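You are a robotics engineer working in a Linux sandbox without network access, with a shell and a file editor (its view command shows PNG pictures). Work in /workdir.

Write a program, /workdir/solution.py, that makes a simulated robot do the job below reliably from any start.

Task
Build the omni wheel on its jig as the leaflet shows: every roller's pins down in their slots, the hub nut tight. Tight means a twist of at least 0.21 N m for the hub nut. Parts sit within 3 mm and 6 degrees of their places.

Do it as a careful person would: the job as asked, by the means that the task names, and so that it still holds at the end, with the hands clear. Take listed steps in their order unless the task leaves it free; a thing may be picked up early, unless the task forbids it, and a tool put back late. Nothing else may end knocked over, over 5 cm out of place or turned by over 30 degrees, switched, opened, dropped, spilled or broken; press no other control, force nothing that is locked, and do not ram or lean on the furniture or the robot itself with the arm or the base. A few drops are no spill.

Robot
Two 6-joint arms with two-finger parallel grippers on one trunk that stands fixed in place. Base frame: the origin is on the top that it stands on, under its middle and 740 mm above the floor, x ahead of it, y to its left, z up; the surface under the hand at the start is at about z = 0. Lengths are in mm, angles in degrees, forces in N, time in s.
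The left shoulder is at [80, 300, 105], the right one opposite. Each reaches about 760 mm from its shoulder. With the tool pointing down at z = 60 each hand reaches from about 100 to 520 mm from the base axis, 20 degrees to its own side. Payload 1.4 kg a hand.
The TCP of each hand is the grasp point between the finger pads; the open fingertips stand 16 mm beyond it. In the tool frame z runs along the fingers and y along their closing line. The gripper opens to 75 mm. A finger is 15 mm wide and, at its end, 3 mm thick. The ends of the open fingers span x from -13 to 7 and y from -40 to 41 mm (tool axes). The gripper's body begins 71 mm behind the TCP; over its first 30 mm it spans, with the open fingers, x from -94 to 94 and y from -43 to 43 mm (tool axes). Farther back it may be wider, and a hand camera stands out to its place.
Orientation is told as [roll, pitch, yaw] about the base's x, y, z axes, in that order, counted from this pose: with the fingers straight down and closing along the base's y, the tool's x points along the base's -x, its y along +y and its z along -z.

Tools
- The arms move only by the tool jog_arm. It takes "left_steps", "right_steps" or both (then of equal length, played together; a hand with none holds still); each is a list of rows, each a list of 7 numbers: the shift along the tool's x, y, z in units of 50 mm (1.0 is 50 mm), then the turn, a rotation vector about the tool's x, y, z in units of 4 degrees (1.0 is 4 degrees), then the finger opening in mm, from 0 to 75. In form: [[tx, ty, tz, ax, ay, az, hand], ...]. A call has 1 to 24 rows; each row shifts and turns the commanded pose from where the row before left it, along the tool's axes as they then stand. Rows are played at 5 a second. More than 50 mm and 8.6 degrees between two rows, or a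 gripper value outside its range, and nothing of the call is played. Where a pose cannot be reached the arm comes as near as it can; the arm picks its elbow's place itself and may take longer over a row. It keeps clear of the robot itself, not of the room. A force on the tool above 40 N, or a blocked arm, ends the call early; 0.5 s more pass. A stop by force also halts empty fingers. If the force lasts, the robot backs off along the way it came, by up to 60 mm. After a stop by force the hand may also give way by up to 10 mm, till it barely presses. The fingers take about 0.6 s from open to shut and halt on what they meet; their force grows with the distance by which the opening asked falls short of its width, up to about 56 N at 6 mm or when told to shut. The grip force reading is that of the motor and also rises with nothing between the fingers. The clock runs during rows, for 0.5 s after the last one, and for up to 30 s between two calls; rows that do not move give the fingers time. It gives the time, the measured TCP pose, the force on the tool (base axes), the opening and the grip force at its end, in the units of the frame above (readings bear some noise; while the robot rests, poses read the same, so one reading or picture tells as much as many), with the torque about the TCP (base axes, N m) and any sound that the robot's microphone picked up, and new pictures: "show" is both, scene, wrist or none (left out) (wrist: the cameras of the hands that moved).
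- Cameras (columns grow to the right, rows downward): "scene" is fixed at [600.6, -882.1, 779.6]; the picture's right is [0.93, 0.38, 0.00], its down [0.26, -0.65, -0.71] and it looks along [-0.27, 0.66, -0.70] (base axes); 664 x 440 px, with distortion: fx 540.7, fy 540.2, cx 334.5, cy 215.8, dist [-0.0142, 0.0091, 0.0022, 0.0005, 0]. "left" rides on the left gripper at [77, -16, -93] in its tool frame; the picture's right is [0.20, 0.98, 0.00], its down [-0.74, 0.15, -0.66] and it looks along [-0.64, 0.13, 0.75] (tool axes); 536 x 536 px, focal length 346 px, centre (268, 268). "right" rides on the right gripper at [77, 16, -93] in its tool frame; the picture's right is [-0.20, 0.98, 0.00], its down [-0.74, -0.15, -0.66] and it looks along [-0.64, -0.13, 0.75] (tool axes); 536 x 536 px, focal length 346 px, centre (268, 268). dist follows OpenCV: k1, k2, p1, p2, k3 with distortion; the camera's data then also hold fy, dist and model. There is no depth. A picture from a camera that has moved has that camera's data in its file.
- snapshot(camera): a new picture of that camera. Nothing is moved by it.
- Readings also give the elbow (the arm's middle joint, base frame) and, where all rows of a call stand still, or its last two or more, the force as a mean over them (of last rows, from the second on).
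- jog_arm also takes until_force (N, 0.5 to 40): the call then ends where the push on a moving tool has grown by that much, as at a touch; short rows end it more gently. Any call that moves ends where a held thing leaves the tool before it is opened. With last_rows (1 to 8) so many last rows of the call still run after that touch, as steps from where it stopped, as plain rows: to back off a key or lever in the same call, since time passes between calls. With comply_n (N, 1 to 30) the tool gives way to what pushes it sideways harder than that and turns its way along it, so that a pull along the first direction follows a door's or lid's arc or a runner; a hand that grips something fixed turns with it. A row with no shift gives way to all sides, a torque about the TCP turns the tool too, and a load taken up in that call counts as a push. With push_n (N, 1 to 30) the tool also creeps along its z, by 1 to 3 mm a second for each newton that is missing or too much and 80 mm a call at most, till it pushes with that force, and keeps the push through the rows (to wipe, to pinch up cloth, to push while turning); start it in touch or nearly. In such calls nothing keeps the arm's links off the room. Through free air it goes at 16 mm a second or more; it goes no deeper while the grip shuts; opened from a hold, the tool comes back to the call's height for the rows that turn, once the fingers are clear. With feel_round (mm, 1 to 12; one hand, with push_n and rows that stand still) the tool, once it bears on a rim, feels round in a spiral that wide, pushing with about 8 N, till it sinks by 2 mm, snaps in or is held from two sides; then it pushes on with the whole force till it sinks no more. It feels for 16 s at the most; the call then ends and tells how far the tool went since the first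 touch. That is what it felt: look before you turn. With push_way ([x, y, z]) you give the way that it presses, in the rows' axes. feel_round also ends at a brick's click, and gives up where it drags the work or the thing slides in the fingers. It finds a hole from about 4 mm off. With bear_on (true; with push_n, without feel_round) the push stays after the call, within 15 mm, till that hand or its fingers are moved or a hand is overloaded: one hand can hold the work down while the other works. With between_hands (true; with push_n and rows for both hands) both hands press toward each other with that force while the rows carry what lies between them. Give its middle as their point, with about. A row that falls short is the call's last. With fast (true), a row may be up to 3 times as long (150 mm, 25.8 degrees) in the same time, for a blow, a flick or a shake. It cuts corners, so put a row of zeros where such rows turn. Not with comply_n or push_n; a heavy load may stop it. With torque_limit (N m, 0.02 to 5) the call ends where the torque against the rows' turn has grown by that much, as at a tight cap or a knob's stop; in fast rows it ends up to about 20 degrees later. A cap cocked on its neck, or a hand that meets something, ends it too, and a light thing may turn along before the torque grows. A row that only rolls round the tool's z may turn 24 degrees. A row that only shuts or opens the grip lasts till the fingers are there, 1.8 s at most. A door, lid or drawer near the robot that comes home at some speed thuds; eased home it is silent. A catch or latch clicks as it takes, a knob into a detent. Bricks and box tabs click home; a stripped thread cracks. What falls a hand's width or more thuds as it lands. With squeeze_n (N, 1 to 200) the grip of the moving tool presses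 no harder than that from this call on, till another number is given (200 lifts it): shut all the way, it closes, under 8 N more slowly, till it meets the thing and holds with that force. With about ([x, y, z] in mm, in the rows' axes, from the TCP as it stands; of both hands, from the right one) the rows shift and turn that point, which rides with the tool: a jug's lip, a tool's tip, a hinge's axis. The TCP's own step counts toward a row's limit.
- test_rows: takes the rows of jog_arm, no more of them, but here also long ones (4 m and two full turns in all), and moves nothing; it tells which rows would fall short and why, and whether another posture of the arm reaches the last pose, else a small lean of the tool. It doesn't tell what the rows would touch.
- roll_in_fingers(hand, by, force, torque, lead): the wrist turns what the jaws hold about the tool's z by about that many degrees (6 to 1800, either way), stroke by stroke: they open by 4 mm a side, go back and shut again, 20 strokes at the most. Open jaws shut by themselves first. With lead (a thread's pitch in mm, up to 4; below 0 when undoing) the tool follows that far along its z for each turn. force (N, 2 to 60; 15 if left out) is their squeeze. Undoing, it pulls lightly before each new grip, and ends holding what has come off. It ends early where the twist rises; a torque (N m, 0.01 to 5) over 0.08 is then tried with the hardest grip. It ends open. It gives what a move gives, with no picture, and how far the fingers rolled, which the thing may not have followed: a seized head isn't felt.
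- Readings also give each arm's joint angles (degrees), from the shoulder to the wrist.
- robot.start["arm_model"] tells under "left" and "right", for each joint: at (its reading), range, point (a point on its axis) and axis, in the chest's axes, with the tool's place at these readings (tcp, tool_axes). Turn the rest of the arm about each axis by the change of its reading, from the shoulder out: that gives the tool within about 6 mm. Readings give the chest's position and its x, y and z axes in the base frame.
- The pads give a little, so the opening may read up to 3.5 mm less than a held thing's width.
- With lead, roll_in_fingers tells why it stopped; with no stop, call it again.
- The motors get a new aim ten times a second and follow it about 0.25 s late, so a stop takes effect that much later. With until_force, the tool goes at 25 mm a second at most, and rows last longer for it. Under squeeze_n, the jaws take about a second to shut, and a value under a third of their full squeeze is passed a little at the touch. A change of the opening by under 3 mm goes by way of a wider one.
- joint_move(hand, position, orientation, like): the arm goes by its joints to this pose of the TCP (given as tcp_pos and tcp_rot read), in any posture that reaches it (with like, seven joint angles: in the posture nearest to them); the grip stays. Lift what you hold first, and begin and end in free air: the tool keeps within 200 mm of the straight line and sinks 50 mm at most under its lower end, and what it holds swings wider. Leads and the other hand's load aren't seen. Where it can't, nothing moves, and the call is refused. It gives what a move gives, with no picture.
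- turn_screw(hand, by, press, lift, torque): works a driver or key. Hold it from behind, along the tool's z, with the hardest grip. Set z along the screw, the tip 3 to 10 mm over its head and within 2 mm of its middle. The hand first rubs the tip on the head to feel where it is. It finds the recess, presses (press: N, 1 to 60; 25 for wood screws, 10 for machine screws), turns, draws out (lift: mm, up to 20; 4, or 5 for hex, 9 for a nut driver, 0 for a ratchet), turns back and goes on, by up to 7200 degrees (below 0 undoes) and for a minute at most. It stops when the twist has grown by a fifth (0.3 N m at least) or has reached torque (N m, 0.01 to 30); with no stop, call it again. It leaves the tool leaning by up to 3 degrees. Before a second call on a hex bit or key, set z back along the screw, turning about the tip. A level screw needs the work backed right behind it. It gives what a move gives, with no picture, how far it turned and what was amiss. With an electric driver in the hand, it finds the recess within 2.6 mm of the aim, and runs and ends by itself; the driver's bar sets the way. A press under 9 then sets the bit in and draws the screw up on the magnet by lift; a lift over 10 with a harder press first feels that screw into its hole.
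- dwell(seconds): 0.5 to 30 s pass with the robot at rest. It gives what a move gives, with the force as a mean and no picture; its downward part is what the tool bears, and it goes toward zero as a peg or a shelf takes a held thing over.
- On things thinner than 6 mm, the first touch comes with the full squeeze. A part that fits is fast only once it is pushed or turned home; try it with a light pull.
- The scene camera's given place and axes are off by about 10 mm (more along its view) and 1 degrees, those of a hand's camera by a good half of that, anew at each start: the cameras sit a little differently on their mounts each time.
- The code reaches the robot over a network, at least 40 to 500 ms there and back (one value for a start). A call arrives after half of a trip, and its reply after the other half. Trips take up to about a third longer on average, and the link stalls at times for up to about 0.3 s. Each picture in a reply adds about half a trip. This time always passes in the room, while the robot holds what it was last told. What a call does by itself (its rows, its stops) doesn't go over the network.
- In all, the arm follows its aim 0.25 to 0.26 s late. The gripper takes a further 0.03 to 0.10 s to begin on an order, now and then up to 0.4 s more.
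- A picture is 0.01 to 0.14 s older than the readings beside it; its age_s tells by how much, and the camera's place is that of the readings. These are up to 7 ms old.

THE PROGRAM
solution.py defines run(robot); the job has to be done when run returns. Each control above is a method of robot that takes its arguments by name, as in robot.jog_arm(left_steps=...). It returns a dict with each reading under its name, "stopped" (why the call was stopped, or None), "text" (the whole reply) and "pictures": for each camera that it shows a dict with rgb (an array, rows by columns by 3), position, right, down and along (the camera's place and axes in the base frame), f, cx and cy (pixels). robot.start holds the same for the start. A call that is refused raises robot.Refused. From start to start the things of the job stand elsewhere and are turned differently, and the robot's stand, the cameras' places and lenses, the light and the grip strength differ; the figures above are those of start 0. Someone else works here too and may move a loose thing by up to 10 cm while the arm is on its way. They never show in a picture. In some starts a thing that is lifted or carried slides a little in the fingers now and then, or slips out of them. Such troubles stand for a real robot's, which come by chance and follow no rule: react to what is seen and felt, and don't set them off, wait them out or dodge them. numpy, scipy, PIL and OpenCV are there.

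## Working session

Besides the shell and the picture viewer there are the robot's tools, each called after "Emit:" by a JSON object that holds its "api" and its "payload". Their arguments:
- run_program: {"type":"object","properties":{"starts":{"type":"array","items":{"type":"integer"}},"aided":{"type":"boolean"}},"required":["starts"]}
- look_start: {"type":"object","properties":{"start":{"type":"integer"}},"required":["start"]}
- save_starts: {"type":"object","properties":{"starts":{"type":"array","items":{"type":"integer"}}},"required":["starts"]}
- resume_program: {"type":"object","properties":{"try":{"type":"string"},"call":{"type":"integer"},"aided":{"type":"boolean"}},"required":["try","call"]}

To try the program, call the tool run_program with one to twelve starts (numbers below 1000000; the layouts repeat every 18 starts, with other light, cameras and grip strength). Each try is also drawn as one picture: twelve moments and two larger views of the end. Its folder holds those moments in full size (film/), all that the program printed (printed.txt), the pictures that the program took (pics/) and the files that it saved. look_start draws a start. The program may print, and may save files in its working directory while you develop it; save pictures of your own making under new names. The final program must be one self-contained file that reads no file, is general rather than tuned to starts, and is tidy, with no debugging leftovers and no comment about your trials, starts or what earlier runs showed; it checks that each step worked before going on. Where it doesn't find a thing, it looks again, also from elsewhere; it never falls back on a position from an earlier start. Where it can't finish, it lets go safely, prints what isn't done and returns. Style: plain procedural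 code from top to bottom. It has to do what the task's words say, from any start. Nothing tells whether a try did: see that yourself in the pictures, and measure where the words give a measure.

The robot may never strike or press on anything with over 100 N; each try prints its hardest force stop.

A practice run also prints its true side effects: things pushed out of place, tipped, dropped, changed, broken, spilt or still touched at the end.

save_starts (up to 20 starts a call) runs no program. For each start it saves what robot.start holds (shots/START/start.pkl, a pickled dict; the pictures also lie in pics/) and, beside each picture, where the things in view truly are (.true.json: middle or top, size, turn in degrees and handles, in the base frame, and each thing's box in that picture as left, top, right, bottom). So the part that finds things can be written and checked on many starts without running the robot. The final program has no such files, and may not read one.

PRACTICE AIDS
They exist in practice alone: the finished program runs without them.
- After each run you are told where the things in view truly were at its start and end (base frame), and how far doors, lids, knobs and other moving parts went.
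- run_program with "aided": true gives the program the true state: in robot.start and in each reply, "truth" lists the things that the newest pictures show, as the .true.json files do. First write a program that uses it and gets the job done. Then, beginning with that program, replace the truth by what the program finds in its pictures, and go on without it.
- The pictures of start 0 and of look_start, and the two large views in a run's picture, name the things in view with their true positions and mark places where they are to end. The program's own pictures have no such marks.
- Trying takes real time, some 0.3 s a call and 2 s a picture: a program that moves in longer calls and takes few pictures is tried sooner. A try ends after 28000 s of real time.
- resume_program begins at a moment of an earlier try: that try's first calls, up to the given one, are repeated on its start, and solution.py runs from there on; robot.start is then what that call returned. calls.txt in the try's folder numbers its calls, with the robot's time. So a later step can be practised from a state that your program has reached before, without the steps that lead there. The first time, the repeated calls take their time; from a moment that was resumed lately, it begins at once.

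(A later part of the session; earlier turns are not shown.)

```bash
cd /workdir; cat src/d_move.py src/e_look.py
```

```text
# ---------------------------------------------------------------- moving

FRICTION = np.array([0.3, 0.75, 0.55, 0.35, 0.3, 0.3])    # how far each joint trails its aim
SHAKE = (1, -0.85, 0.7, -0.55, 0.4, -0.25, 0.1, 0)
TREMOR = np.array([0, 0, 0, 0.7, 0.7, 0.8])               # a shake of the wrist that frees it from its friction
WRIST, SHOULDER_AND_WRIST = [3, 4, 5], [1, 3, 4, 5]


def read_pose(reply, hand):
    pose = shift(*reply[hand + '_tcp_pos'])
    pose[:3, :3] = Rotation.from_euler('xyz', reply[hand + '_tcp_rot'], degrees=True).as_matrix()
    return pose @ DOWN


def note(reply):
    """Takes over the readings of a reply."""
    for hand in HANDS:
        angles = np.delete(reply[hand + '_joint angles'], 2) - [0, 0, 0, 0, 90, 0]
        signs = [-1, 1, 1, 1, -1, -1] if hand == 'left' else 1
        ARM[hand]['motors'] = 0.7 * angles * signs + 0.3 * np.nan_to_num(posture_for(hand, read_pose(reply, hand)))
        ARM[hand]['opening'] = reply[hand + '_opening']
        ARM[hand]['torque'] = 100 * np.array(reply[hand + '_torque'])  #DBG
        ARM[hand]['force'] = np.array(reply[hand + '_wrist_force'])  #DBG
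    WORLD['time'] = reply['time']  #DBG


def take_aim(reply, hand):
    """After a stop the robot's aim is the pose that it measured."""
    ARM[hand]['aim'] = posture_for(hand, read_pose(reply, hand))


def play(robot, hand, aims, opening=None, **options):
    """Plays motor aims, each in one row or as many as it needs. Tells whether all were played."""
    arm = ARM[hand]
    if opening is not None:
        arm['grip'] = float(opening)
    path = [arm['aim']]
    for aim in np.clip(aims, LIMITS[hand][0] + 0.3, LIMITS[hand][1] - 0.3):
        probe = tool_at(hand, np.linspace(path[-1], aim, 7))
        steps = 6 * np.array([to_step(inverse(a) @ b) for a, b in zip(probe, probe[1:])])
        count = max(np.linalg.norm(steps[:, :3], axis=1).max() / 44, np.linalg.norm(steps[:, 3:], axis=1).max() / 7.8,
                    np.abs(aim - path[-1]).max() / 9)
        path += list(np.linspace(path[-1], aim, int(count) + 2)[1:])
    poses = tool_at(hand, np.array(path))
    rows = [(to_step(inverse(a) @ b) / [50, 50, 50, 4, 4, 4]).tolist() + [arm['grip']] for a, b in zip(poses, poses[1:])]
    for first in range(0, len(rows), 24):
        reply = robot.jog_arm(**{hand + '_steps': rows[first:first + 24]}, **options)
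        note(reply)
        if reply['stopped'] or any('out of reach' in key for key in reply):
            log('STOP', reply['stopped'], [k for k in reply if 'reach' in k], reply['text'][:600])  #DBG
            take_aim(reply, hand)
            return False
    arm['aim'] = path[-1]
    return True


def glide(robot, hand, corners, opening=None, shake=None, touch=False, **options):
    """Goes through these postures, each joint aimed as far ahead as its friction holds it back.

    Unless the move may end in touch, what it is off by corrects the aim, which wanders over many calls.
    """
    arm = ARM[hand]
    here, aims = arm['motors'], []
    for corner in corners:
        goal = corner - arm['offset']
        lead = FRICTION * np.clip((goal - here) / 0.06, -1, 1)
        aims += [here + 0.8 * lead] * (not aims) + [goal + lead]
        here = goal
    if shake is None:
        aims += [aims[-1], aims[-1], here]
    else:
        aims += [np.where(shake > 0, here + shake * k, aims[-1] if i < 2 else here) for i, k in enumerate(SHAKE)]
    before = arm['motors']  #DBG
    done = play(robot, hand, aims, opening, **options)
    if done and not touch:
        arm['aim'] = arm['aim'] + 0.2 * np.clip(arm['motors'] - here, -0.8, 0.8)
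    MOVES.append((hand, before, corners[-2] - arm['offset'] if len(corners) > 1 else before, here, arm['motors'], shake, touch))  #DBG
    return done


def straight(hand, goal, step=12):
    """Postures along the straight line from the tool's pose to the goal, as far as the arm gets."""
    start = tool_now(hand)
    way = to_step(inverse(start) @ goal)
    count = int(max(np.linalg.norm(way[:3]), 3 * np.linalg.norm(way[3:])) / step) + 1
    postures = posture_for(hand, np.array([start @ from_step(way * (k + 1) / count) for k in range(count)]))
    return list(postures[np.logical_and.accumulate(slack(hand, postures) > 0.5)])


def move(robot, hand, goal, opening=None, **options):
    """Goes straight to a pose. Tells whether it got there."""
    postures = straight(hand, goal)
    if not postures:
        return False
    return glide(robot, hand, postures, opening, **options) and np.allclose(tool_at(hand, postures[-1]), goal, atol=0.1)


def solve(hand, target, point, joints, tilt_weight=0.05):
    """The posture, differing in these joints only, that brings a frame on the tool to the target."""
    posture, weights = posture_now(hand), np.array([1, 1, 1, tilt_weight, tilt_weight, 0.6])
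    start = posture.copy()
    for _ in range(3):
        trials = np.vstack([posture, posture + 0.05 * np.eye(6)[joints]])
        misses = np.array([to_step(pose) for pose in inverse(target) @ tool_at(hand, trials) @ point]) * weights
        if joints == WRIST:
            misses[:, 2] *= 0.05
        jacobian = (misses[1:] - misses[0]) / 0.05
        posture[joints] -= np.linalg.solve(jacobian @ jacobian.T + 0.01 * np.eye(len(joints)),
                                           jacobian @ misses[0] + 0.01 * (posture - start)[joints])
    return posture


def set_grip(robot, hand, opening, rows=2, **options):
    return play(robot, hand, [ARM[hand]['aim']] * rows, opening, **options)


def travel(robot, hand, goal, opening=None):
    """Goes to a posture by a free path, with the other arm out of the way. Tells whether it got there."""
    other, width = OTHER[hand], max(opening or 0, ARM[hand]['opening'])
    room = min(gap[0, 1:].min() for gap in gaps(hand, goal[None], width, arm_solids(other, posture_now(other)), loaded=True))
    way = find_way(hand, goal, width) if room > 35 else None
    if way is None:
        park(robot, other, [solid for q in np.linspace(posture_now(hand), goal, 4) for solid in arm_solids(hand, q)])
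        way = find_way(hand, goal, width)
    log('travel', hand, goal.round(), 'no way' if way is None else len(way))  #DBG
    ARM[hand]['parked'] = False
    return way is not None and glide(robot, hand, way, opening)


def park(robot, hand, clear_of=(), elsewhere=False):
    """Folds an arm away, clear of these solids, where it hides least of the work from the fixed camera."""
    arm = ARM[hand]
    if arm['parked'] and not clear_of and not elsewhere:
        return
    now, work = posture_now(hand), WORLD['leaflet'] @ shift(0, -200, 0)
    swing, roll = grid(np.arange(-140, 141, 10), (-80, 0, 80))
    postures = np.c_[swing, np.tile([-18, 110, 78, 0], (len(swing), 1)), roll]
    centres, radii = arm_spheres(hand, postures)
    spots = carry(work, at_height(np.stack(grid(np.arange(-400, 401, 80), np.arange(-240, 161, 80)), 1), 10))
    rays = unit(spots - WORLD['camera'])
    misses = np.linalg.norm(np.cross((centres - WORLD['camera'])[:, :, None], rays), axis=-1)
    hides = (misses < radii[:, None] + 25).any(1).sum(1)
    body, fingers = (gap.min(1) for gap in gaps(hand, postures, 75, obstacles(hand) + list(clear_of), loaded=True))
    crowding = np.maximum(420 - apart(tool_at(hand, postures), work), 0) / 12
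    cost = hides + crowding + np.abs(postures - now).sum(1) / 60 + 2 * np.maximum(45 - np.minimum(body, fingers), 0)
    cost += 100 * elsewhere * (np.abs(swing - now[0]) < 35)
    for k in np.argsort(cost)[:8]:
        way = find_way(hand, postures[k], arm['opening'])
        log('park', hand, postures[k], way is not None)  #DBG
        if way is not None and glide(robot, hand, way):
            break
    arm['parked'] = True


# ---------------------------------------------------------------- looking

def look(robot, hand):
    return hand_view(robot.snapshot(camera=hand)['pictures'][hand], hand)


def look_at(robot, hand, point, distance=210, roll=None):
    """Brings a hand's camera over a point and gives its view, or None."""
    park(robot, OTHER[hand])
    eye = ARM[hand]['eye']
    ray = eye[:3, :3] @ unit(np.array([0, -0.42, 1]))
    spin, tilt, far = grid(np.arange(-108, 109, 18), np.arange(-24, 65, 8), distance * np.array([1, 1.25, 1.6]))
    turns = turn(2, azimuth(hand, point)) @ turn(1, -tilt) @ DOWN @ turn(2, spin)
    postures = posture_for(hand, shift(*point) @ turns @ shift(*-(eye[:3, 3] + ray * far[:, None]).T))
    cost = np.degrees(np.arccos(-(turns[:, :3, :3] @ ray)[:, 2])) + 40 * (far / distance - 1)
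    cost += 0.1 * np.abs(postures - posture_now(hand)).max(1) if roll is None else 0.6 * np.abs(spin - roll)
    order = [k for k in np.argsort(cost) if slack(hand, postures[k]) > 4][:150]
    if order:
        body, fingers = gaps(hand, postures[order], 75, obstacles(hand))
        free = (np.minimum(body, fingers).min(1) > 22) & (fingers[:, 0] > (45 if WORLD['wheel'] is not None else 59))
        for k in np.array(order)[free][:6]:
            if not behind((tool_at(hand, postures[k]) @ eye)[:3, 3], np.array([point], float), room_solids())[0]:
                if travel(robot, hand, postures[k]):
                    return look(robot, hand)
    return None


def nearer_hands(point):
    return sorted(HANDS, key=lambda hand: abs(np.linalg.norm(np.subtract(point[:2], BASE[hand])) - 300))


def fit_shape(view, kind, guess, screens=()):
    """Pose of the hub, a plate or the nut near a guess, or None."""
    outline, best = shape_outline(view, kind, screens), (0.6, None)
    sigma = [10, 10, 10, 3, 3, 0.1 if kind == 'nut' else 6]
    for reach, yaws, spans in ((12, (0,), (4, 2, 2)), (36, (-4, 0, 4), (6, 4, 2, 2)), (60, (-8, -3, 3, 8), (8, 6, 4, 2, 2))):
        start = slide(view, outline, guess, reach, (0,) if kind == 'nut' else yaws)
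        pose, share = fit(view, view['tones'], outline, guess, sigma, spans, start)
        count = len(drawn(view, pose, outline)[0])
        if share > best[0] and count > (40 if kind == 'nut' else 120):
            best = share, pose
        if best[0] > 0.8:
            break
    sketch(view, pose if best[1] is None else best[1], outline, f'{kind} {share:.2f} {count} r{reach} ' + ('NONE' if best[1] is None else f'{best[0]:.2f}'))  #DBG
    return best[1]


def fit_roller(view, guess, sigma, spans, bare=False):
    """Pose of a roller near a guess, and how well it fits. It is first drawn in by its colour, over these spans."""
    outline = roller_outline(view, bare)
    rough, _ = fit(view, view['warmth'], outline, guess, sigma, spans)
    pose, share = fit(view, view['tones'], outline, guess, sigma, (3, 2, 2), rough)
    orange = sample(view['orange'], project(view, carry(pose, np.outer(np.arange(-8, 9, 2), [1, 0, 0])))).mean()
    return pose, share * min(len(drawn(view, pose, outline)[0]) / 40, 1) * min(2 * orange, 1)


def see_wheel(view, screens=()):
    """Measures the wheel in a view. Gives its pose, or None."""
    place = PLACES[WORLD['stage']]
    pose = fit_shape(view, WORLD['stage'], WORLD['wheel'] @ place, screens)
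    if pose is None:
        return None
    WORLD['last seen'], WORLD['seen by'] = pose @ inverse(place), view['hand']
    WORLD['wheel'] = level(WORLD['last seen'] @ shift(0, 0, JIG_TOP), 0)
    return WORLD['last seen']


def on_wheel(pose):
    return WORLD['wheel'] is not None and apart(pose, WORLD['wheel']) < RIM + 8


def scan(view, kinds):
    """Renews the list of loose things of these kinds from a view; the fixed camera's are only hints."""
    eye, sure = view['pose'][:3, 3], view['hand'] is not None
    centre, reach = (ray_to(view, (268, 130), 0), 220) if sure else ((380, 0), 620)
    for kind in kinds:
        found = []
        if kind in ('middle', 'cover'):
            places = [pose for _, pose in find_plates(view, kind, centre, reach) if not on_wheel(pose)][:2]
            places = [fit_shape(view, kind, pose) if sure else pose for pose in places]
            found = [pose for pose in places if pose is not None][:1]
        for size, place in find_blobs(view, kind) if kind in ('roller', 'nut') else []:
            part_of_wheel = WORLD['seated'] and behind(eye, place[None, :3, 3], [post(WORLD['wheel'], RIM + 4, 38, 90)])[0]
            if part_of_wheel or (sure and np.linalg.norm(place[:3, 3] - eye) > 420):
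                continue
            if sure and kind == 'nut':
                place = fit_shape(view, kind, level(place, 0))
            elif sure:
                fits = [fit_roller(view, place @ turn(2, yaw), [8, 8, 6, 0.1, 3, 30], (12, 8, 5, 3)) for yaw in range(0, 180, 36)]
                place, share = max(fits, key=lambda f: f[1])
                sketch(view, place, roller_outline(view), f'r{share:.2f}')  #DBG
                place = place if share > 0.7 and abs(place[2, 3] - 14) < 16 else None
            if place is not None:
                found.append(place if sure else level(place, IN_HOLDER * (kind == 'roller')))
        merge(view, kind, found)


def merge(view, kind, found):
    """Puts what a view showed of one kind in place of what was known of it there."""
    sure, kept = view['hand'] is not None, []
    for thing in WORLD['loose']:
        if thing['kind'] == kind:
            near = [pose for pose in found if apart(pose, thing['pose']) < (22 if kind == 'roller' else 35)]
            if near and thing['sure'] and not sure:
                found = [pose for pose in found if pose is not near[0]]
            else:
                points = at_height(ring(20, 6) + thing['pose'][:2, 3], 14)
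                close = not sure or np.linalg.norm(points[0] - view['pose'][:3, 3]) < 330
                if near or (found and sure and kind != 'roller') or (close and in_sight(view, points).all()):
                    continue
        kept.append(thing)
    WORLD['loose'] = kept + [{'kind': kind, 'pose': pose, 'sure': sure, 'failed': 0} for pose in found]
    if sure and kind == 'roller':
        for pose in found:
            if any(40 < apart(pose, other) < 52 and abs((inverse(pose) @ other)[0, 3]) < 5 for other in found):
                WORLD['cradles'] = [c for c in WORLD['cradles'] if apart(c, pose) > 30] + [level(pose, 0)]


def survey(robot, kinds, elsewhere=False):
    """Parks the arms and looks over the bench with the fixed camera."""
    for hand in HANDS:
        park(robot, hand, elsewhere=elsewhere)
    view = scene_view(robot.snapshot(camera='scene')['pictures']['scene'])
    scan(view, kinds)
    return view


def sweep_spots(view):
    """Points that cover the bench, first those that the fixed camera cannot see and those near the middle."""
    x, y = grid(np.arange(-540, 541, 180), np.arange(-520, 0, 160))
    spots = carry(WORLD['leaflet'], np.c_[x, y + 0, np.full(len(x), 15)])
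    spots = np.vstack([spots, carry(WORLD['leaflet'], np.array([[x, 50, 15] for x in (-500, -320, 320, 500)], float))])
    hidden = np.array([1 - in_sight(view, at_height(ring(55, 12) + spot[:2], 30)).mean() for spot in spots])
    cost = np.linalg.norm(spots - carry(WORLD['leaflet'], np.array([[0, -200, 15.0]])), axis=1) - 250 * hidden
    reach = np.min([np.linalg.norm(spots[:, :2] - BASE[hand], axis=1) for hand in HANDS], 0)
    return [spots[k] for k in np.argsort(cost) if 120 < reach[k] < 780]


def find_wheel(robot):
    """Finds the hub on its jig, first with the fixed camera, else with the hands' cameras."""
    scene = survey(robot, ())
    WORLD['leaflet'] = find_leaflet(scene)[1]
    hints = [pose for _, pose in find_plates(scene, 'hub', (380, 0), 620)]
    for spot in [pose[:3, 3] + [0, 0, 40] for pose in hints] + sweep_spots(scene):
        for hand in nearer_hands(spot):
            view = look_at(robot, hand, spot, 300)
            if view is not None:
                for _, place in find_plates(view, 'hub', spot, 220)[:2]:
                    pose = fit_shape(view, 'hub', place)
                    if pose is not None and abs(pose[2, 3]) < 25:
                        WORLD['wheel'] = level(pose, 0)
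                        calibrate(robot, hand)
                        if hints and apart(hints[0], WORLD['wheel']) < 70:
                            rays = [[pose[:3, 3] + [0, 0, 45] - WORLD['camera']] for pose in (WORLD['wheel'], hints[0])]
                            fix = Rotation.align_vectors(*rays)[0].as_rotvec(degrees=True)
                            WORLD['scene_fix'] = shift(*WORLD['camera']) @ from_step(np.r_[0, 0, 0, fix]) @ shift(*-WORLD['camera'])
                            scene['pose'] = WORLD['scene_fix'] @ scene['pose']
                            WORLD['leaflet'] = find_leaflet(scene)[1]
                        scan(scene, ('roller', 'middle', 'cover', 'nut'))
                        return
                break
    raise RuntimeError('the hub was not found')


def calibrate(robot, hand):
    """Learns how far the joints are from their readings, by looking at the wheel from several sides."""
    arm, sights = ARM[hand], []
    if arm['calibrated']:
        return
    first = np.copysign(90, posture_now(hand)[5])
    for roll, distance in ((first, 170), (first / 3, 210), (-first / 3, 160), (-first, 190)):
        view = look_at(robot, hand, WORLD['wheel'][:3, 3] + [0, 0, HUB_FACE], distance, roll)
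        wheel = view and see_wheel(view)
        if wheel is not None:
            sights.append((arm['motors'], arm['eye'] @ inverse(view['pose']) @ wheel @ shift(0, 0, HUB_FACE)))

    def misses(x):
        face = WORLD['wheel'] @ shift(x[6], x[7], HUB_FACE) @ turn(2, x[8])
        errors = [to_step(inverse(face) @ tool_at(hand, motors + x[:6]) @ seen) / [1, 1, 1, 0.4, 0.4, 0.4] for motors, seen in sights]
        return np.concatenate(errors + [x[:6] / [0.1, 1.5, 1.5, 2, 2, 2], x[6:] / 30])

    x = least_squares(misses, np.zeros(9)).x
    log('calib', hand, x, np.array(misses(x)[:-9]).reshape(-1, 6))  #DBG
    arm['offset'], arm['calibrated'] = x[:6], True
    WORLD['wheel'] = WORLD['wheel'] @ shift(x[6], x[7], 0) @ turn(2, x[8])


def prepare(robot, hand):
    """Makes sure that this hand is calibrated and that the wheel's place is as its own camera sees it."""
    calibrate(robot, hand)
    if WORLD['seen by'] != hand:
        view = look_at(robot, hand, WORLD['wheel'][:3, 3] + [0, 0, HUB_FACE], 190)
        if view is not None:
            see_wheel(view)
    park(robot, OTHER[hand])


def find_loose(robot, kind):
    """The loose things of a kind, each seen from close by. Searches if none is known."""
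    def known():
        return [thing for thing in WORLD['loose'] if thing['kind'] == kind]

    def inspect(spot):
        for hand in nearer_hands(spot):
            view = look_at(robot, hand, spot, 230)
            if view is not None:
                return scan(view, (kind,))

    spots = None
    for attempt in range(40):
        while any(not thing['sure'] for thing in known()):
            hints = [thing for thing in known() if not thing['sure']]
            group = [thing['pose'][:3, 3] for thing in hints if apart(thing['pose'], hints[0]['pose']) < 200]
            inspect(np.mean(group, 0) if len(group) > 2 and not hints[0]['failed'] else group[0])
            hints[0]['failed'] += 1
            WORLD['loose'] = [thing for thing in WORLD['loose'] if thing['sure'] or thing['failed'] < 2]
        if known():
            return known()
        if attempt < 2:
            spots = sweep_spots(survey(robot, (kind,), elsewhere=attempt == 1))
        elif spots:
            inspect(spots.pop(0))
    raise RuntimeError(f'no loose {kind} was found')
```

```bash
cd /workdir; cat src/f_plan.py src/g_job.py src/z_dbg.py
```

```text
# ---------------------------------------------------------------- choosing grips

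WIDTH = {'roller': 2 * BARREL, 'middle': 26.0, 'cover': 34.8, 'nut': 2 * NUT_RADIUS}
SQUEEZE = {'roller': 30, 'middle': 35, 'cover': 30, 'nut': 25}
AWKWARD = 14              # a cost above which a thing had better be set down on the way and taken anew


def holds(kind):
    """Ways to hold a thing: its poses in the tool's frame, and a cost for each."""
    if kind == 'roller':
        slant = np.arange(-10, 36, 5.0)
        return shift(-1, 0, 10) @ DOWN @ turn(1, slant), np.abs(slant) / 5
    slant, spin = grid(np.arange(0, 56, 5), np.arange(0, 72, 12) if kind != 'nut' else [0])
    floor = {'middle': MIDDLE_FACE + 1, 'cover': 10.3, 'nut': 4.0}[kind]
    x = 1 + slant / 15
    height = floor + (7 - x) * np.sin(np.radians(slant)) + 5 * np.cos(np.radians(slant))
    return shift(x, 0, 11) @ DOWN @ turn(1, slant) @ shift(0, 0, -height) @ turn(2, spin), slant / 5


def spins(kind):
    """The turns that leave a thing as it is, and a cost for each."""
    if kind == 'roller':
        yaw, roll = grid((0, 180), np.arange(-36, 37, 4))
        return turn(2, yaw) @ turn(0, roll), np.abs(roll) / 6
    yaw = np.arange(0, 360, 12.0 if kind == 'nut' else 72.0)
    return turn(2, yaw), np.zeros(len(yaw))


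def grip_costs(hand, kind, place, held, rise, opening, but=None):
    """For each hold and each turn of a thing at a place: the tool's pose and how awkward it is.

    The hand has to get there, to rise from there and to draw back along its fingers.
    """
    turns, turn_cost = spins(kind)
    tools = place @ turns[None] @ inverse(held)[:, None]
    stations = posture_for(hand, np.array([tools, shift(0, 0, rise) @ tools, tools @ shift(0, 0, -28)]))
    room = slack(hand, stations).min(0)
    ok = room > 2.5
    cost = np.full(room.shape, np.inf)
    if ok.any():
        body, fingers = (gap.min(1) for gap in gaps(hand, stations[0][ok], opening, standing_solids(but)))
        cost[ok] = (2.5 * np.maximum(4 - fingers, 0) ** 2 + 0.1 * np.maximum(16 - body, 0) ** 2 + 0.3 * np.maximum(7 - room[ok], 0) ** 2
                    + np.abs(stations[0][ok, 4]) / 15 + np.where((fingers < 0.3) | (body < 3), np.inf, 0))
    return tools, cost + turn_cost


def take_costs(hand, thing):
    kind = thing['kind']
    held, hold_cost = holds(kind)
    tools, cost = grip_costs(hand, kind, resting(thing), held, 22, WIDTH[kind] + 11, thing)
    return tools, cost + hold_cost[:, None]


def resting(thing):
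    """A loose thing's pose with the errors of tilt and height taken out, if it lies flat."""
    pose = thing['pose']
    if thing['kind'] != 'roller':
        return level(pose, 0) if lean(pose) < 7 and abs(pose[2, 3]) < 12 else pose
    if pose[2, 3] < 28 and abs(pose[2, 0]) < 0.13:
        return level(pose, IN_HOLDER if any(apart(c, pose) < 10 for c in WORLD['cradles']) else BARREL)
    return upright(pose, np.array([0, 0, 1.0]))


def upright(pose, up):
    """A roller's pose turned about its axis so that its z is as near this direction as can be."""
    out = pose.copy()
    out[:3, 1] = unit(np.cross(up, pose[:3, 0]))
    out[:3, 2] = np.cross(pose[:3, 0], out[:3, 1])
    return out


def put_rise(kind, place):
    """How far above its place a thing has to start on its way down."""
    return SHAFT_TOP + 6 - place[2, 3] if kind != 'roller' and on_wheel(place) else 22


def put_costs(hand, kind, place, held, but=None):
    return grip_costs(hand, kind, place, held, put_rise(kind, place), WIDTH[kind] + 6, but)


def longest_sweep(costs):
    """The yaw at which the longest clockwise turn of the nut begins, and its length, given a cost for each yaw."""
    easy = np.tile(costs[::-1] < 12, 2)
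    runs = [np.argmin(np.r_[easy[k:k + len(costs)], False]) for k in range(len(costs))]
    step = 360 / len(costs)
    return 360 - step * (np.argmax(runs) + 1), step * max(max(runs) - 1, 0)


def transfer_costs(things, places, but=None):
    """How awkward it is to bring each thing to each place, with each hand and hold."""
    kind = things[0]['kind']
    held = holds(kind)[0]
    costs = np.full((len(things), len(places), len(HANDS), len(held)), np.inf)
    for side, hand in enumerate(HANDS):
        takes = np.array([take_costs(hand, thing)[1].min(1) + 8 * thing['failed'] for thing in things])
        if np.isfinite(takes).any():
            each = [put_costs(hand, kind, place, held, but)[1] for place in places]
            puts = np.array([cost.min(1) for cost in each])
            if kind == 'nut' and on_wheel(places[0]):
                puts += [max(170 - longest_sweep(cost)[1], 0) / 6 for cost in each[0]]
            costs[:, :, side] = takes[:, None] + puts + ARM[hand]['parked'] + 2 * (not ARM[hand]['calibrated'])
    return costs


def bare_spots(view, kind):
    """Places where the fixed camera shows bare bench, with room to set down a thing of this kind."""
    radius = RIM if kind in ('middle', 'cover') else 25
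    points = at_height(np.stack(grid(np.arange(40, 561, 45), np.arange(-640, 641, 45)), 1), 0)
    reach = np.min([np.linalg.norm(points[:, :2] - BASE[hand], axis=1) for hand in HANDS], 0)
    room = distances(points[:, None] + [0, 0, 10], np.array([radius]), standing_solids())[:, 1:].min(1)
    spots = []
    for point in points[(reach > 170) & (reach < 470) & (room > 22)]:
        patch = at_height(np.vstack([ring(radius + 25, 16), ring(radius / 2, 6)]) + point[:2], 0)
        if (in_sight(view, patch) * sample(view['bench'], project(view, patch))[0]).min() > 0.4:
            spots.append(shift(*point))
    spots = sorted(spots, key=lambda spot: apart(spot, WORLD['wheel']))[:36]
    if kind == 'roller':
        return [spot @ shift(0, 0, BARREL) @ turn(2, yaw) for spot in spots[:24] for yaw in (0, 60, 120)]
    return spots
# ---------------------------------------------------------------- taking and putting

def see_loose(view, thing):
    """Measures a loose thing that the hand has come to. Tells whether it is about where it was."""
    before = thing['pose']
    if thing['kind'] == 'roller':
        pose, share = fit_roller(view, before, [8, 8, 6, 0.1, 4, 10], (20, 12, 8, 5, 3))
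        sketch(view, pose, roller_outline(view), f'r{share:.2f}')  #DBG
        pose = pose if share > 0.7 else None
    else:
        pose = fit_shape(view, thing['kind'], before)
    if pose is None:
        thing['sure'] = False
        scan(view, (thing['kind'],))
        return False
    thing['pose'] = pose
    return apart(pose, before) < 16 and abs(heading(inverse(before) @ pose)) < 12


def holding(hand):
    return ARM[hand]['held'] is not None and ARM[hand]['opening'] > min(WIDTH[ARM[hand]['held']['kind']] - 7, 15)


def see_held(view, bare=True):
    """Measures how the hand holds its load. Tells whether it could."""
    held = ARM[view['hand']]['held']
    guess = view['tool'] @ held['pose']
    if held['kind'] == 'roller':
        pose, share = fit_roller(view, guess, [2, 1, 2, 0.1, 2, 2], (), bare)
        if share < 0.85:
            fits = [fit_roller(view, guess @ turn(1, pitch), [4, 1.5, 4, 0.1, 6, 2], (14, 9, 5, 3), bare) for pitch in (0, 15, -15)]
            pose, share = max([(pose, share + 0.05)] + fits, key=lambda f: f[1])
        sketch(view, pose, roller_outline(view, bare), f'held {share:.2f}')  #DBG
        pose = upright(pose, -view['tool'][:3, 2]) if share > 0.6 else None
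    else:
        pose = fit_shape(view, held['kind'], guess)
    if pose is not None:
        held['pose'] = inverse(view['tool']) @ pose
    return pose is not None


def settle_on(robot, hand, target, point, tolerance, rounds=3):
    """Trims the posture, by the readings, until a frame on the tool is at the target."""
    for _ in range(rounds):
        miss = to_step(inverse(target) @ tool_now(hand) @ point)
        if np.hypot(*miss[:2]) < tolerance and abs(miss[2]) < 1.6 * tolerance and abs(miss[5]) < 2 * tolerance:
            return
        glide(robot, hand, [solve(hand, target, point, SHOULDER_AND_WRIST if abs(miss[2]) > tolerance else WRIST)])


def let_go(robot, hand, loose=True):
    """Opens the fingers and draws back along them. What they held is then to be looked for there."""
    held = ARM[hand]['held']
    if loose:
        WORLD['loose'].append({'kind': held['kind'], 'pose': tool_now(hand) @ held['pose'], 'sure': False, 'failed': 0})
    set_grip(robot, hand, max(WIDTH[held['kind']], ARM[hand]['opening']) + 7, 3)
    ARM[hand]['held'] = None
    move(robot, hand, tool_now(hand) @ shift(0, 0, -28))


def take(robot, hand, thing, hold):
    """Picks a thing up. Tells whether the hand now holds it."""
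    kind, arm = thing['kind'], ARM[hand]
    held = holds(kind)[0][hold]
    tools, cost = (a[hold] for a in take_costs(hand, thing))
    tool = tools[cost.argmin()]
    grip = inverse(resting(thing)) @ tool
    hover = next(q for q in posture_for(hand, tool @ shift(0, 0, -np.arange(44, 27, -4))) if slack(hand, q) > 2)
    thing['failed'] += 1
    if not travel(robot, hand, hover, WIDTH[kind] + (11 if kind == 'roller' else 16)):
        return False
    for back in (20, 0):
        if not see_loose(look(robot, hand), thing):
            log('take: not where it was')  #DBG
            return False
        place = thing['pose'] if lean(thing['pose']) > 7 else level(thing['pose'], thing['pose'][2, 3])
        log('take', kind, to_step(inverse(place @ grip @ held) @ tool_now(hand) @ held), 'at', place[:3, 3], thing['pose'][2, :3])  #DBG
        goal = place @ grip @ shift(0, 0, -back)
        move(robot, hand, goal)
    pinch = shift(*(goal @ [0, 0, 11, 1])[:3])
    settle_on(robot, hand, pinch, inverse(goal) @ pinch, 0.9)
    log('take settled', to_step(inverse(place @ grip @ held) @ tool_now(hand) @ held))  #DBG
    set_grip(robot, hand, 0, squeeze_n=SQUEEZE[kind])
    WORLD['loose'] = [t for t in WORLD['loose'] if t is not thing]
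    arm['held'] = {'kind': kind, 'pose': held}
    if holding(hand):
        move(robot, hand, shift(0, 0, 22) @ tool_now(hand))
    if holding(hand) and see_held(look(robot, hand)):
        log('held', arm['opening'], to_step(inverse(held) @ arm['held']['pose']))  #DBG
        return True
    log('take: not held', arm['opening'])  #DBG
    move(robot, hand, goal)
    let_go(robot, hand)
    return False


def carry_over(robot, hand, place):
    """Carries the load to above a place. Gives the turn with which it will go there, or None."""
    held = ARM[hand]['held']
    tools, cost = (a[0] for a in put_costs(hand, held['kind'], place, held['pose'][None]))
    for k in np.argsort(cost)[:3]:
        above = shift(0, 0, put_rise(held['kind'], place)) @ tools[k]
        if np.isfinite(cost[k]) and travel(robot, hand, posture_for(hand, above)) and holding(hand):
            return spins(held['kind'])[0][k]
    return None


def set_down(robot, hand, places):
    """Lays the load on the bench, at the first of these places that the hand can bring it to."""
    held = ARM[hand]['held']
    for place in places:
        spin = carry_over(robot, hand, place) if holding(hand) else None
        if spin is not None:
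            see_held(look(robot, hand))
            move(robot, hand, shift(0, 0, -2.5) @ place @ spin @ inverse(held['pose']), touch=True)
            break
    let_go(robot, hand)


def measure(robot, hand, slot, bare=True):
    """Looks at the load and the wheel. Gives the load's target, its frame on the tool and how far it is off."""
    view, held = look(robot, hand), ARM[hand]['held']
    seen = holding(hand) and see_held(view, bare)
    load = view['tool'] @ held['pose']
    if held['kind'] in ('roller', 'nut') or load[2, 3] > slot[2, 3] + 22:     # lower down a plate hides the wheel
        see_wheel(view, [(held['kind'], load)] * (held['kind'] != 'roller'))
    target = WORLD['last seen'] @ slot
    if held['kind'] == 'roller':
        load = upright(load, target[:3, 2])
    miss = to_step(inverse(target) @ load)
    log('   miss', miss, 'held', seen, to_step(held['pose'])[:3], 'wheel', to_step(WORLD['last seen']), ARM[hand]['force'], ARM[hand]['opening'])  #DBG
    return target, inverse(view['tool']) @ load, miss


def line_up(robot, hand, slot, height, tolerance):
    """Brings the load to this height right above its slot. Gives the last measurement."""
    for _ in range(6):
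        target, point, miss = measure(robot, hand, slot)
        goal = target @ shift(0, 0, height)
        if not holding(hand):
            break
        if abs(miss[2] - height) > 5 or np.hypot(*miss[:2]) > 6 or np.hypot(*miss[3:5]) > 2.5:
            move(robot, hand, goal @ inverse(point))
        elif abs(miss[2] - height) > 2:
            glide(robot, hand, [solve(hand, goal, point, SHOULDER_AND_WRIST)], shake=TREMOR)
        elif np.hypot(*miss[:2]) > tolerance or abs(miss[5]) > 2 * tolerance:
            glide(robot, hand, [solve(hand, goal, point, WRIST)], shake=TREMOR)
        else:
            break
    return target, point, miss


def sink(robot, hand, slot, sight, height):
    """Lowers the load to this height. Gives the last measurement, or None if it caught on the way."""
    for wiggle in (1, 1.5, 2)[:2 if height else 3]:
        target, point, miss = sight
        goal = target @ shift(0, 0, height - wiggle + (height > 0))
        way = straight(hand, goal @ inverse(point), 6) if miss[2] - height > 12 else [solve(hand, goal, point, SHOULDER_AND_WRIST)]
        if way:
            glide(robot, hand, way, shake=TREMOR * wiggle, touch=True)
        log('  sink', height, wiggle)  #DBG
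        sight = measure(robot, hand, slot, bare=False)
        if not holding(hand):
            break
        if sight[2][2] < height + 2.2:
            return sight
    return None


def mount(robot, hand, slot):
    """Lowers a roller or a plate onto its place on the wheel and lets go. Tells whether it got down."""
    kind = ARM[hand]['held']['kind']
    spin = carry_over(robot, hand, WORLD['wheel'] @ slot)
    if spin is None:
        return False
    slot = slot @ turn(2, heading(spin))
    over_shaft = SHAFT_TOP + 4 - slot[2, 3]
    stages = [(15.5, 0.5, (7, 0))] if kind == 'roller' else [(over_shaft, 0.8, (over_shaft - 14, over_shaft - 28)[:1 + (kind == 'middle')]), (11, 0.6, (0,))]
    for clear, tolerance, heights in stages:
        for nudge in (0, 0.7, -0.7, 0, 1.3, -1.3):
            aimed = slot @ (shift(nudge, 0, 0) if kind == 'roller' else turn(2, nudge))
            log(' line up', clear, nudge)  #DBG
            sight = line_up(robot, hand, aimed, clear, tolerance)
            for height in heights:
                sight = sight and holding(hand) and sink(robot, hand, aimed if height else slot, sight, height)
            if sight or not holding(hand):
                break
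        if not sight:
            return False
    let_go(robot, hand, loose=False)
    return True


def roller_is_seated(view, wheel, slot):
    """Whether the view shows a roller with both its pins down in these slots."""
    pose, share = fit_roller(view, wheel @ slot, [0.6, 0.6, 5, 0.1, 6, 1.5], (8, 5, 3))
    miss = to_step(inverse(wheel @ slot) @ pose)
    sketch(view, pose, roller_outline(view), f'seated {share:.2f}')  #DBG
    log('SEATED', miss, share)  #DBG
    return share > 0.5 and miss[2] + 0.35 * abs(miss[4]) < 3


def fetch(robot, kind, slots, later=()):
    """Takes a thing that suits one of the slots, leaving those that the later slots need.

    Gives the hand and the slot's index, or None if it has to be tried again.
    """
    things = find_loose(robot, kind)
    costs = transfer_costs(things, [WORLD['wheel'] @ slot for slot in [*slots, *later]], things[0] if kind != 'roller' else None)
    best = costs.min((2, 3))
    pairs = zip(*linear_sum_assignment(np.minimum(best, 200) - 1000 * (np.arange(best.shape[1]) < len(slots))))
    row, index = min((pair for pair in pairs if pair[1] < len(slots)), key=lambda pair: best[pair])
    thing, costs, spots = things[row], costs[row, index], None
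    log('PLAN', kind, costs.min(), thing['pose'][:3, 3], index)  #DBG
    if costs.min() > AWKWARD + 8 * thing['failed']:
        places = bare_spots(survey(robot, ()), kind)
        first = transfer_costs([thing], places, thing)[0]
        second = transfer_costs([dict(thing, pose=place) for place in places], [WORLD['wheel'] @ slots[index]], thing)[:, 0]
        total = first.min((1, 2)) + second.min((1, 2))
        log('RELAY', total.min(), places[total.argmin()][:3, 3])  #DBG
        if total.min() < costs.min() + 8 * thing['failed'] - 4:
            costs, spots = first[total.argmin()], [places[k] for k in np.argsort(total)]
    if not np.isfinite(costs.min()):
        raise RuntimeError(f'the {kind} is out of reach')
    side, hold = np.unravel_index(costs.argmin(), costs.shape)
    hand = HANDS[side]
    prepare(robot, hand)
    if not take(robot, hand, thing, hold):
        return None
    if spots is not None:
        return set_down(robot, hand, spots)
    return hand, index


def fill_layer(robot, layer):
    for _ in range(16):
        empty = [k for k in range(5) if (layer, k) not in WORLD['seated']]
        if not empty:
            return
        checkpoint(robot, f'roller{layer}{5 - len(empty)}')  #DBG
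        fetched = fetch(robot, 'roller', [seat(layer, k) for k in empty], [seat(1, k) for k in range(5 - 5 * layer)])
        if fetched:
            hand, index = fetched
            if not mount(robot, hand, seat(layer, empty[index])):
                raise RuntimeError('mount failed')
            view = look(robot, hand)
            wheel = see_wheel(view)
            roller_is_seated(view, wheel, seat(layer, empty[index]))
            WORLD['seated'].append((layer, empty[index]))


def add_plate(robot, kind):
    for _ in range(8):
        checkpoint(robot, kind)  #DBG
        fetched = fetch(robot, kind, [PLACES[kind]])
        if fetched:
            if not mount(robot, fetched[0], PLACES[kind]):
                raise RuntimeError('mount failed')
            WORLD['stage'] = kind
            wheel = see_wheel(look(robot, fetched[0]))
            log('PLATE', None if wheel is None else to_step(wheel))  #DBG
            return
    raise RuntimeError(f'the {kind} plate is not on')


def add_nut(robot):
    checkpoint(robot, 'nut')  #DBG
    fetched = None
    while not fetched:
        fetched = fetch(robot, 'nut', [PLACES['nut']])
    hand = fetched[0]
    arm, slot = ARM[hand], PLACES['nut']
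    checkpoint(robot, 'nutheld')  #DBG
    cost = put_costs(hand, 'nut', WORLD['wheel'] @ slot, arm['held']['pose'][None])[1][0]
    first, span = longest_sweep(cost)
    log('sweep', first, span, cost)  #DBG
    slot = slot @ turn(2, first)
    travel(robot, hand, posture_for(hand, WORLD['wheel'] @ slot @ shift(0, 0, 24.5) @ inverse(arm['held']['pose'])))
    target, point, miss = line_up(robot, hand, slot, 21.5, 0.4)
    for h in (18, 16, 14):
        glide(robot, hand, [solve(hand, target @ shift(0, 0, h), point, SHOULDER_AND_WRIST)], shake=TREMOR, touch=True)
        target, point, miss = measure(robot, hand, slot)
    span = min(span, 180)
    for n in range(5):
        base = level(target, target[2, 3] + miss[2])
        way = posture_for(hand, base @ shift(0, 0, -2.5) @ turn(2, -np.linspace(0, span, int(span / 7))) @ inverse(point))
        glide(robot, hand, list(way), touch=True)
        log('turned', n, arm['torque'])  #DBG
        measure(robot, hand, slot @ turn(2, -span))
        set_grip(robot, hand, 42, 3)
        way = posture_for(hand, base @ turn(2, -np.linspace(span, 0, int(span / 7))) @ inverse(point))
        glide(robot, hand, list(way))
        view = look(robot, hand)
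        wheel = see_wheel(view)
        nut = fit_shape(view, 'nut', base)
        log('free', None if nut is None else to_step(inverse(wheel @ slot) @ nut))  #DBG
        set_grip(robot, hand, 0)
        target, point, miss = measure(robot, hand, slot)


def set_up(robot):
    """Reads the start, finds each hand's camera on its mount and the leaflet, and lifts the hands."""
    start, scene = robot.start, robot.start['pictures']['scene']
    WORLD.update(leaflet=None, wheel=None, stage='hub', seated=[], loose=[], cradles=[], edges={},
                 gain=colour_gain(scene), scene_fix=np.eye(4), camera=np.array(scene['position'], float))
    for hand in HANDS:
        picture, opening = start['pictures'][hand], start[hand + '_opening']
        gain = colour_gain(picture)
        eye, _ = find_eye(make_view(picture, gain, camera_pose(picture)), read_pose(start, hand), opening)
        ARM[hand] = {'eye': eye, 'gain': gain, 'offset': np.zeros(6), 'grip': 75.0, 'held': None,
                     'parked': False, 'calibrated': False}
        take_aim(start, hand)
    note(start)
    WORLD['leaflet'] = find_leaflet(scene_view(scene))[1]
    for hand in HANDS:
        glide(robot, hand, [raised(hand, posture_now(hand), 175)])


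def run(robot):
    set_up(robot)
    find_wheel(robot)
    fill_layer(robot, 0)
    add_plate(robot, 'middle')
    fill_layer(robot, 1)
    add_plate(robot, 'cover')
    add_nut(robot)
import pickle as _pk, time as _tm, os as _os, copy as _cp  #DBG
MOVES = []; _LOG = []; _SK = {}; _ST = {'calls': 0, 'n': 0}  #DBG
np.set_printoptions(suppress=True, linewidth=200, precision=int(_os.environ.get("PR",1)), floatmode='fixed')  #DBG
def log(*a):  #DBG
    line = f"{WORLD.get('time', 0):6.1f} c{_ST['calls']} p{_ST['n']} " + ' '.join(f'{x:.2f}' if isinstance(x, (float, np.floating)) else str(x) for x in a)  #DBG
    with open('log.txt', 'a') as f: f.write(line + '\n')  #DBG
def sketch(view, pose, outline, tag):  #DBG
    if 'n' not in view: view['n'] = _ST['n']  #DBG
    _SK.setdefault(view['n'], []).append((tag, drawn(view, pose, outline)[1].astype('f2'), pose))  #DBG
class _Watch:  #DBG
    def __init__(s, r): s.r = r; s.start = r.start; s.Refused = r.Refused  #DBG
    def __getattr__(s, name):  #DBG
        def call(**kw):  #DBG
            _ST['calls'] += 1; out = getattr(s.r, name)(**kw)  #DBG
            if name == 'snapshot':  #DBG
                _ST['n'] += 1; pic = out['pictures'][kw['camera']]  #DBG
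                cv2.imwrite(f"v{_ST['n']:03d}.png", pic['rgb'][..., ::-1])  #DBG
                _LOG.append((_ST['n'], kw['camera'], {k: v for k, v in pic.items() if k != 'rgb'}, _cp.deepcopy(ARM), _cp.deepcopy({k: v for k, v in WORLD.items() if k != 'edges'})))  #DBG
            return out  #DBG
        return call  #DBG
def watch(robot): return _Watch(robot)  #DBG
def checkpoint(robot, tag):  #DBG
    log('CHECKPOINT', tag, f'cpu {_tm.process_time():.0f}'); _pk.dump((ARM, WORLD, _ST), open(f"cp{_ST['calls']}.pkl", 'wb')); dump()  #DBG
def resumed(robot):  #DBG
    if not RESUME: return False  #DBG
    a, w, s = _pk.loads(RESUME); ARM.update(a); WORLD.update(w); _ST.update(s); WORLD['edges'] = {}; WORLD.setdefault('seen by', None); return True  #DBG
def dump(): _pk.dump((MOVES, _LOG, _SK), open('dbg.pkl', 'wb'))  #DBG
def _skip(f, done):  #DBG
    return lambda *a: None if done(*a) else f(*a)  #DBG
_run = run  #DBG
def run(robot):  #DBG
    global set_up, find_wheel, add_plate  #DBG
    robot = watch(robot)  #DBG
    if resumed(robot):  #DBG
        set_up = find_wheel = lambda r: None  #DBG
        add_plate = _skip(add_plate, lambda r, k: WORLD['stage'] in (k, 'cover'))  #DBG
    try:  #DBG
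        _run(robot); checkpoint(robot, 'end')  #DBG
    finally: dump()  #DBG
```

```bash
cd /workdir; cat w/build.py w/show.py w/rl.py w/ed.py w/t16.py w/dev.py; ls runs/011_start0 | grep -v '^v' | head -30; tail -20 runs/011_start0/log.txt
```

```text
import glob,sys,re,pickle
final=len(sys.argv)>1 and sys.argv[1]=='final'
src=''.join(open(f).read() for f in sorted(glob.glob('/workdir/src/*.py')))
if final:
    src=''.join(l for l in src.splitlines(True) if not l.rstrip().endswith('#DBG')).rstrip()+'\n'
else:
    res=None
    if len(sys.argv)>1:
        a,w,s=pickle.load(open(sys.argv[1],'rb'));w['edges']={};res=pickle.dumps((a,w,s))
    src+=f'RESUME = {res!r}\n'
open('/workdir/solution.py','w').write(src);compile(src,'solution.py','exec');print(len(src.splitlines()),'lines')
import sys,pickle,cv2,numpy as np,glob
from dev import mont
run='/workdir/runs/'+sys.argv[1].replace(':','_start');M,L,S=pickle.load(open(run+'/dbg.pkl','rb'))
idx=eval(sys.argv[2]);cols=int(sys.argv[3]) if len(sys.argv)>3 else 3
x0,y0,w,h,s=eval(sys.argv[4]) if len(sys.argv)>4 else (0,0,536,440,1)
ims=[]
for n in idx:
    im=cv2.imread(f'{run}/v{n:03d}.png');im=np.uint8(255*(im/255.)**.65)
    if im.shape[0]!=536: im=cv2.resize(im,(int(w*s),int(w*s*440/664)),interpolation=cv2.INTER_AREA)
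    else: im=cv2.resize(im[y0:y0+h,x0:x0+w],None,fx=s,fy=s,interpolation=cv2.INTER_CUBIC if s>=1 else cv2.INTER_AREA)
    if len(sys.argv)<6:
      for tag,px,P in S.get(n,[]):
        for u in px.astype('f'): cv2.circle(im,tuple(np.int32((u-[x0,y0]+.5)*s).tolist()),0 if s<1.6 else 1,(0,255,0),-1)
    cv2.putText(im,f'{n} '+'|'.join(t[0] for t in S.get(n,[]))[:60],(3,14),0,.45,(0,255,255),1);ims.append(im)
mont(ims,cols)
from dev import *
import os;os.chdir('/tmp')
globals().update(g:=load())
def run_data(run):
    d='/workdir/runs/'+run.replace(':','_start');M,L,S=pickle.load(open(d+'/dbg.pkl','rb'));return d,{l[0]:l for l in L},S
def view_of(d,L,n):
    _,cam,pic,A,W=L[n];e=WORLD.get('edges',{});import copy
    ARM.clear();ARM.update(copy.deepcopy(A));WORLD.clear();WORLD.update(copy.deepcopy(W));WORLD['edges']=e
    pic=dict(pic,rgb=cv2.imread(f'{d}/v{n:03d}.png')[...,::-1].copy());g['_ST']['n']=n
    return scene_view(pic) if cam=='scene' else hand_view(pic,cam)
def nearest_slot(wheel,load,layer=0):
    c=[seat(layer,k)@turn(2,a) for k in range(5) for a in (0,180)]
    return min(c,key=lambda s:np.abs(to_step(inverse(wheel@s)@load)[[0,1,5]]).sum())
def sub(f,*pairs):
    p='/workdir/src/'+f;s=open(p).read()
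    for a,b in zip(pairs[::2],pairs[1::2]):
        assert s.count(a)==1,(f,s.count(a),a)
        s=s.replace(a,b)
    open(p,'w').write(s)
def func(f,name,text):
    import re
    p='/workdir/src/'+f;s=open(p).read();a=s.index('def '+name+'(');m=re.search(r'\n\n\n(?=\S)',s[a:]);b=a+m.end() if m else len(s)
    open(p,'w').write(s[:a]+(text.strip('\n')+('\n\n\n' if m else '\n') if text else '')+s[b:])
from dev import *
globals().update(load('c'))
ims=[]
for s in range(36):
    st=start(s);WORLD.update(leaflet=None,edges={})
    o=f'{s:2d}'
    for h in HANDS:
        tool=shift(*st[h+'_tcp_pos']);tool[:3,:3]=Rotation.from_euler('xyz',st[h+'_tcp_rot'],degrees=True).as_matrix();tool=tool@DOWN
        ARM[h]=dict(offset=np.zeros(6),motors=posture_for(h,tool),held=None,opening=st[h+'_opening'])
        p=st['pictures'][h];v=make_view(p,colour_gain(p),camera_pose(p));t=time.time();eye,sh=find_eye(v,tool,st[h+'_opening']);o+=f' {sh:.2f}'
    p=st['pictures']['scene'];WORLD.update(gain=colour_gain(p),scene_fix=np.eye(4));v=scene_view(p);t=time.time();ims.append(np.uint8(v['tones'][...,::-1].clip(0,255)*(1-.5*v['hidden'][...,None])))
    sc,L=find_leaflet(v);WORLD['leaflet']=L;T=truth(s)
    tl=[x for x in T if x['name']=='leaflet']
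    o+=f' leaf {sc:.2f} '
    if tl:
        E=inverse(shift(*tl[0]['centre'][:2],0)@turn(2,tl[0]['yaw'])@shift(0,-96.5,0))@L;o+=f'{E[:2,3].round()} {heading(E):.0f}'
    else: o+=f'? {L[:2,3]} {heading(L):.0f}'
    for kind,name in(('hub','wheel hub'),('middle','middle spoke plate'),('cover','cover plate')):
        f=find_plates(v,kind,(380,0),600);c=[x for x in T if x['name']==name][0]['centre']
        o+=f' {kind[:3]} '+','.join(f'{a:.2f}@{np.hypot(*(b[:2,3]-c[:2])):.0f}' for a,b in f[:2])
    c=[x for x in T if x['name']=='hub nut'][0]['centre'];o+=' nut '+','.join(f'{a:.2f}@{np.hypot(*(b[:2,3]-c[:2])):.0f}' for a,b in find_blobs(v,'nut'))
    R=np.array([x['centre'][:2] for x in T if x['name']=='roller']);d=[np.linalg.norm(R-b[:2,3],axis=1).min() for a,b in find_blobs(v,'roller')]
    print(o,'rol',len(d),round(max(d+[0])),f'{time.time()-t:.1f}s')
mont([ims[k] for k in (0,1,2,9,12,21)],3)
import glob,pickle,json,numpy as np,cv2,sys,time
np.set_printoptions(suppress=True,linewidth=170,precision=2)
def load(upto='z'):
    g={'__name__':'sol'}
    for f in sorted(glob.glob('/workdir/src/*.py')):
        if f.split('/')[-1][0]<=upto: exec(compile(open(f).read(),f,'exec'),g)
    g.pop('__name__');g['RESUME']=None;return g
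def start(s): return pickle.load(open(f'/workdir/shots/{s}/start.pkl','rb'))
def truth(s):
    out={}
    for k in (s%18,s%18+18):
      for f in glob.glob(f'/workdir/shots/{k}/pics/*.true.json'):
        for t in json.load(open(f))['things']: out[(t['name'],round(t['centre'][0]/4),round(t['centre'][1]/4))]=t
    return list(out.values())
def mont(ims,cols,path='/workdir/w/a.png'):
    h=max(i.shape[0] for i in ims);w=max(i.shape[1] for i in ims);M=np.zeros(((len(ims)+cols-1)//cols*h,cols*w,3),np.uint8)
    for k,i in enumerate(ims): M[k//cols*h:k//cols*h+i.shape[0],k%cols*w:k%cols*w+i.shape[1]]=i
    cv2.imwrite(path,M)
calls.txt
cp152.pkl
cp194.pkl
cp221.pkl
cp249.pkl
cp309.pkl
cp339.pkl
cp341.pkl
cp357.pkl
cp386.pkl
dbg.pkl
film
film.png
log.txt
pics
printed.txt
solution.py
 765.6 c433 p182 travel right [104.0 -36.0 140.0  45.0  -9.0  93.0] 4
 774.2 c436 p183 travel right [-10.0  42.0  48.0  74.0  -2.0 102.0] 4
 783.2 c439 p184 travel right [-46.0 -22.0 120.0  74.0  -2.0  93.0] 1
 787.4 c441 p185 travel right [-47.0  36.0  62.0  58.0  -2.0 103.0] 2
 791.6 c443 p186 travel right [  1.0  50.0  45.0  53.0  -3.0 104.0] 1
 796.2 c445 p187 travel right [-25.0  29.0  66.0  77.0  -1.0 101.0] 1
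 799.9 c447 p188 park right [-70.0 -18.0 110.0  78.0   0.0  80.0] True
 803.9 c448 p188 travel left [-15.0 -21.0 118.0  83.0  -0.0  94.0] 2
 808.5 c450 p189 park left [  0.0 -18.0 110.0  78.0   0.0  80.0] True
 811.5 c451 p189 travel right [-19.0  43.0  64.0  33.0  -3.0 104.0] 1
 815.8 c453 p190 travel right [  8.0  53.0  45.0  41.0  -3.0 104.0] 1
 819.5 c455 p191 park right [-70.0 -18.0 110.0  78.0   0.0  80.0] True
 826.6 c457 p191 travel left [ -3.0  -1.0 102.0  79.0  -0.0  99.0] 1
 828.9 c459 p192 park left [  0.0 -18.0 110.0  78.0   0.0  80.0] True
 831.9 c460 p192 travel right [-46.0  16.0  84.0  72.0  -1.0 101.0] 1
 834.7 c462 p193 park right [-70.0 -18.0 110.0  78.0   0.0  80.0] True
 838.1 c463 p193 travel left [-142.0  -13.0  112.0   81.0    0.0  -60.0] 2
 843.5 c465 p194 travel left [-138.0    4.0   98.0   70.0    1.0 -100.0] 1
 847.0 c467 p195 travel left [ 53.0 -21.0 118.0  84.0  -0.0  42.0] 4
 859.9 c471 p196 travel left [ 35.0  -9.0 109.0  80.0  -0.0  79.0] 1
```

```bash
cd /workdir; python3 w/build.py runs/011_start0/cp386.pkl; python3 -c "import solution"; wc solution.py
```

```text
1610 lines
 1610 10615 93613 solution.py
```

Emit:
{"api": "resume_program", "payload": {"try": "011_start0", "call": 386}}

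```text
start 0: the program ran to its end; ended at 835 s after 107 calls; force stops 0; side effects: omni nut is still touched; picture: runs/012_start0/film.png
truly, at the start (base frame, mm): middle spoke plate middle [311.0, -1.0, 16.0], turned 127.0 degrees; cover plate middle [575.0, -194.0, 10.0], turned -48.0 degrees; roller middle [183.0, -127.0, 16.0], turned -47.0 degrees; roller middle [215.0, -161.0, 16.0], turned -47.0 degrees; roller middle [246.0, -195.0, 16.0], turned -47.0 degrees; roller middle [277.0, -229.0, 16.0], turned -47.0 degrees; roller middle [308.0, -262.0, 16.0], turned -47.0 degrees; roller middle [463.0, -328.0, 16.0], turned -32.0 degrees; roller middle [502.0, -352.0, 16.0], turned -32.0 degrees; roller middle [541.0, -376.0, 16.0], turned -32.0 degrees; roller middle [580.0, -400.0, 16.0], turned -32.0 degrees; roller middle [619.0, -425.0, 16.0], turned -32.0 degrees; hub nut middle [614.0, -293.0, 8.0], turned 165.0 degrees; wheel hub middle [416.0, -147.0, 72.0], turned -45.0 degrees; roller holder middle [541.0, -376.0, 9.0], turned -32.0 degrees; roller holder middle [246.0, -195.0, 9.0], turned -47.0 degrees
truly, at the end (base frame, mm): middle spoke plate middle [417.0, -148.0, 70.0], turned 96.0 degrees; cover plate middle [418.0, -149.0, 88.0], turned -47.0 degrees; roller middle [412.0, -100.0, 51.0], turned -85.0 degrees; roller middle [450.0, -185.0, 51.0], turned -49.0 degrees; roller middle [441.0, -106.0, 75.0], turned -120.0 degrees; roller middle [462.0, -129.0, 51.0], turned 23.0 degrees; roller middle [370.0, -138.0, 51.0], turned -13.0 degrees; roller middle [423.0, -197.0, 75.0], turned -84.0 degrees; roller middle [392.0, -190.0, 51.0], turned 59.0 degrees; roller middle [465.0, -158.0, 75.0], turned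 -12.0 degrees; roller middle [373.0, -168.0, 75.0], turned 24.0 degrees; roller middle [384.0, -112.0, 75.0], turned 132.0 degrees; hub nut middle [417.0, -148.0, 111.0], turned -108.0 degrees; wheel hub middle [416.0, -147.0, 72.0], turned -49.0 degrees; roller holder middle [245.0, -194.0, 9.0], turned -47.0 degrees; roller holder middle [538.0, -375.0, 9.0], turned -32.0 degrees
```

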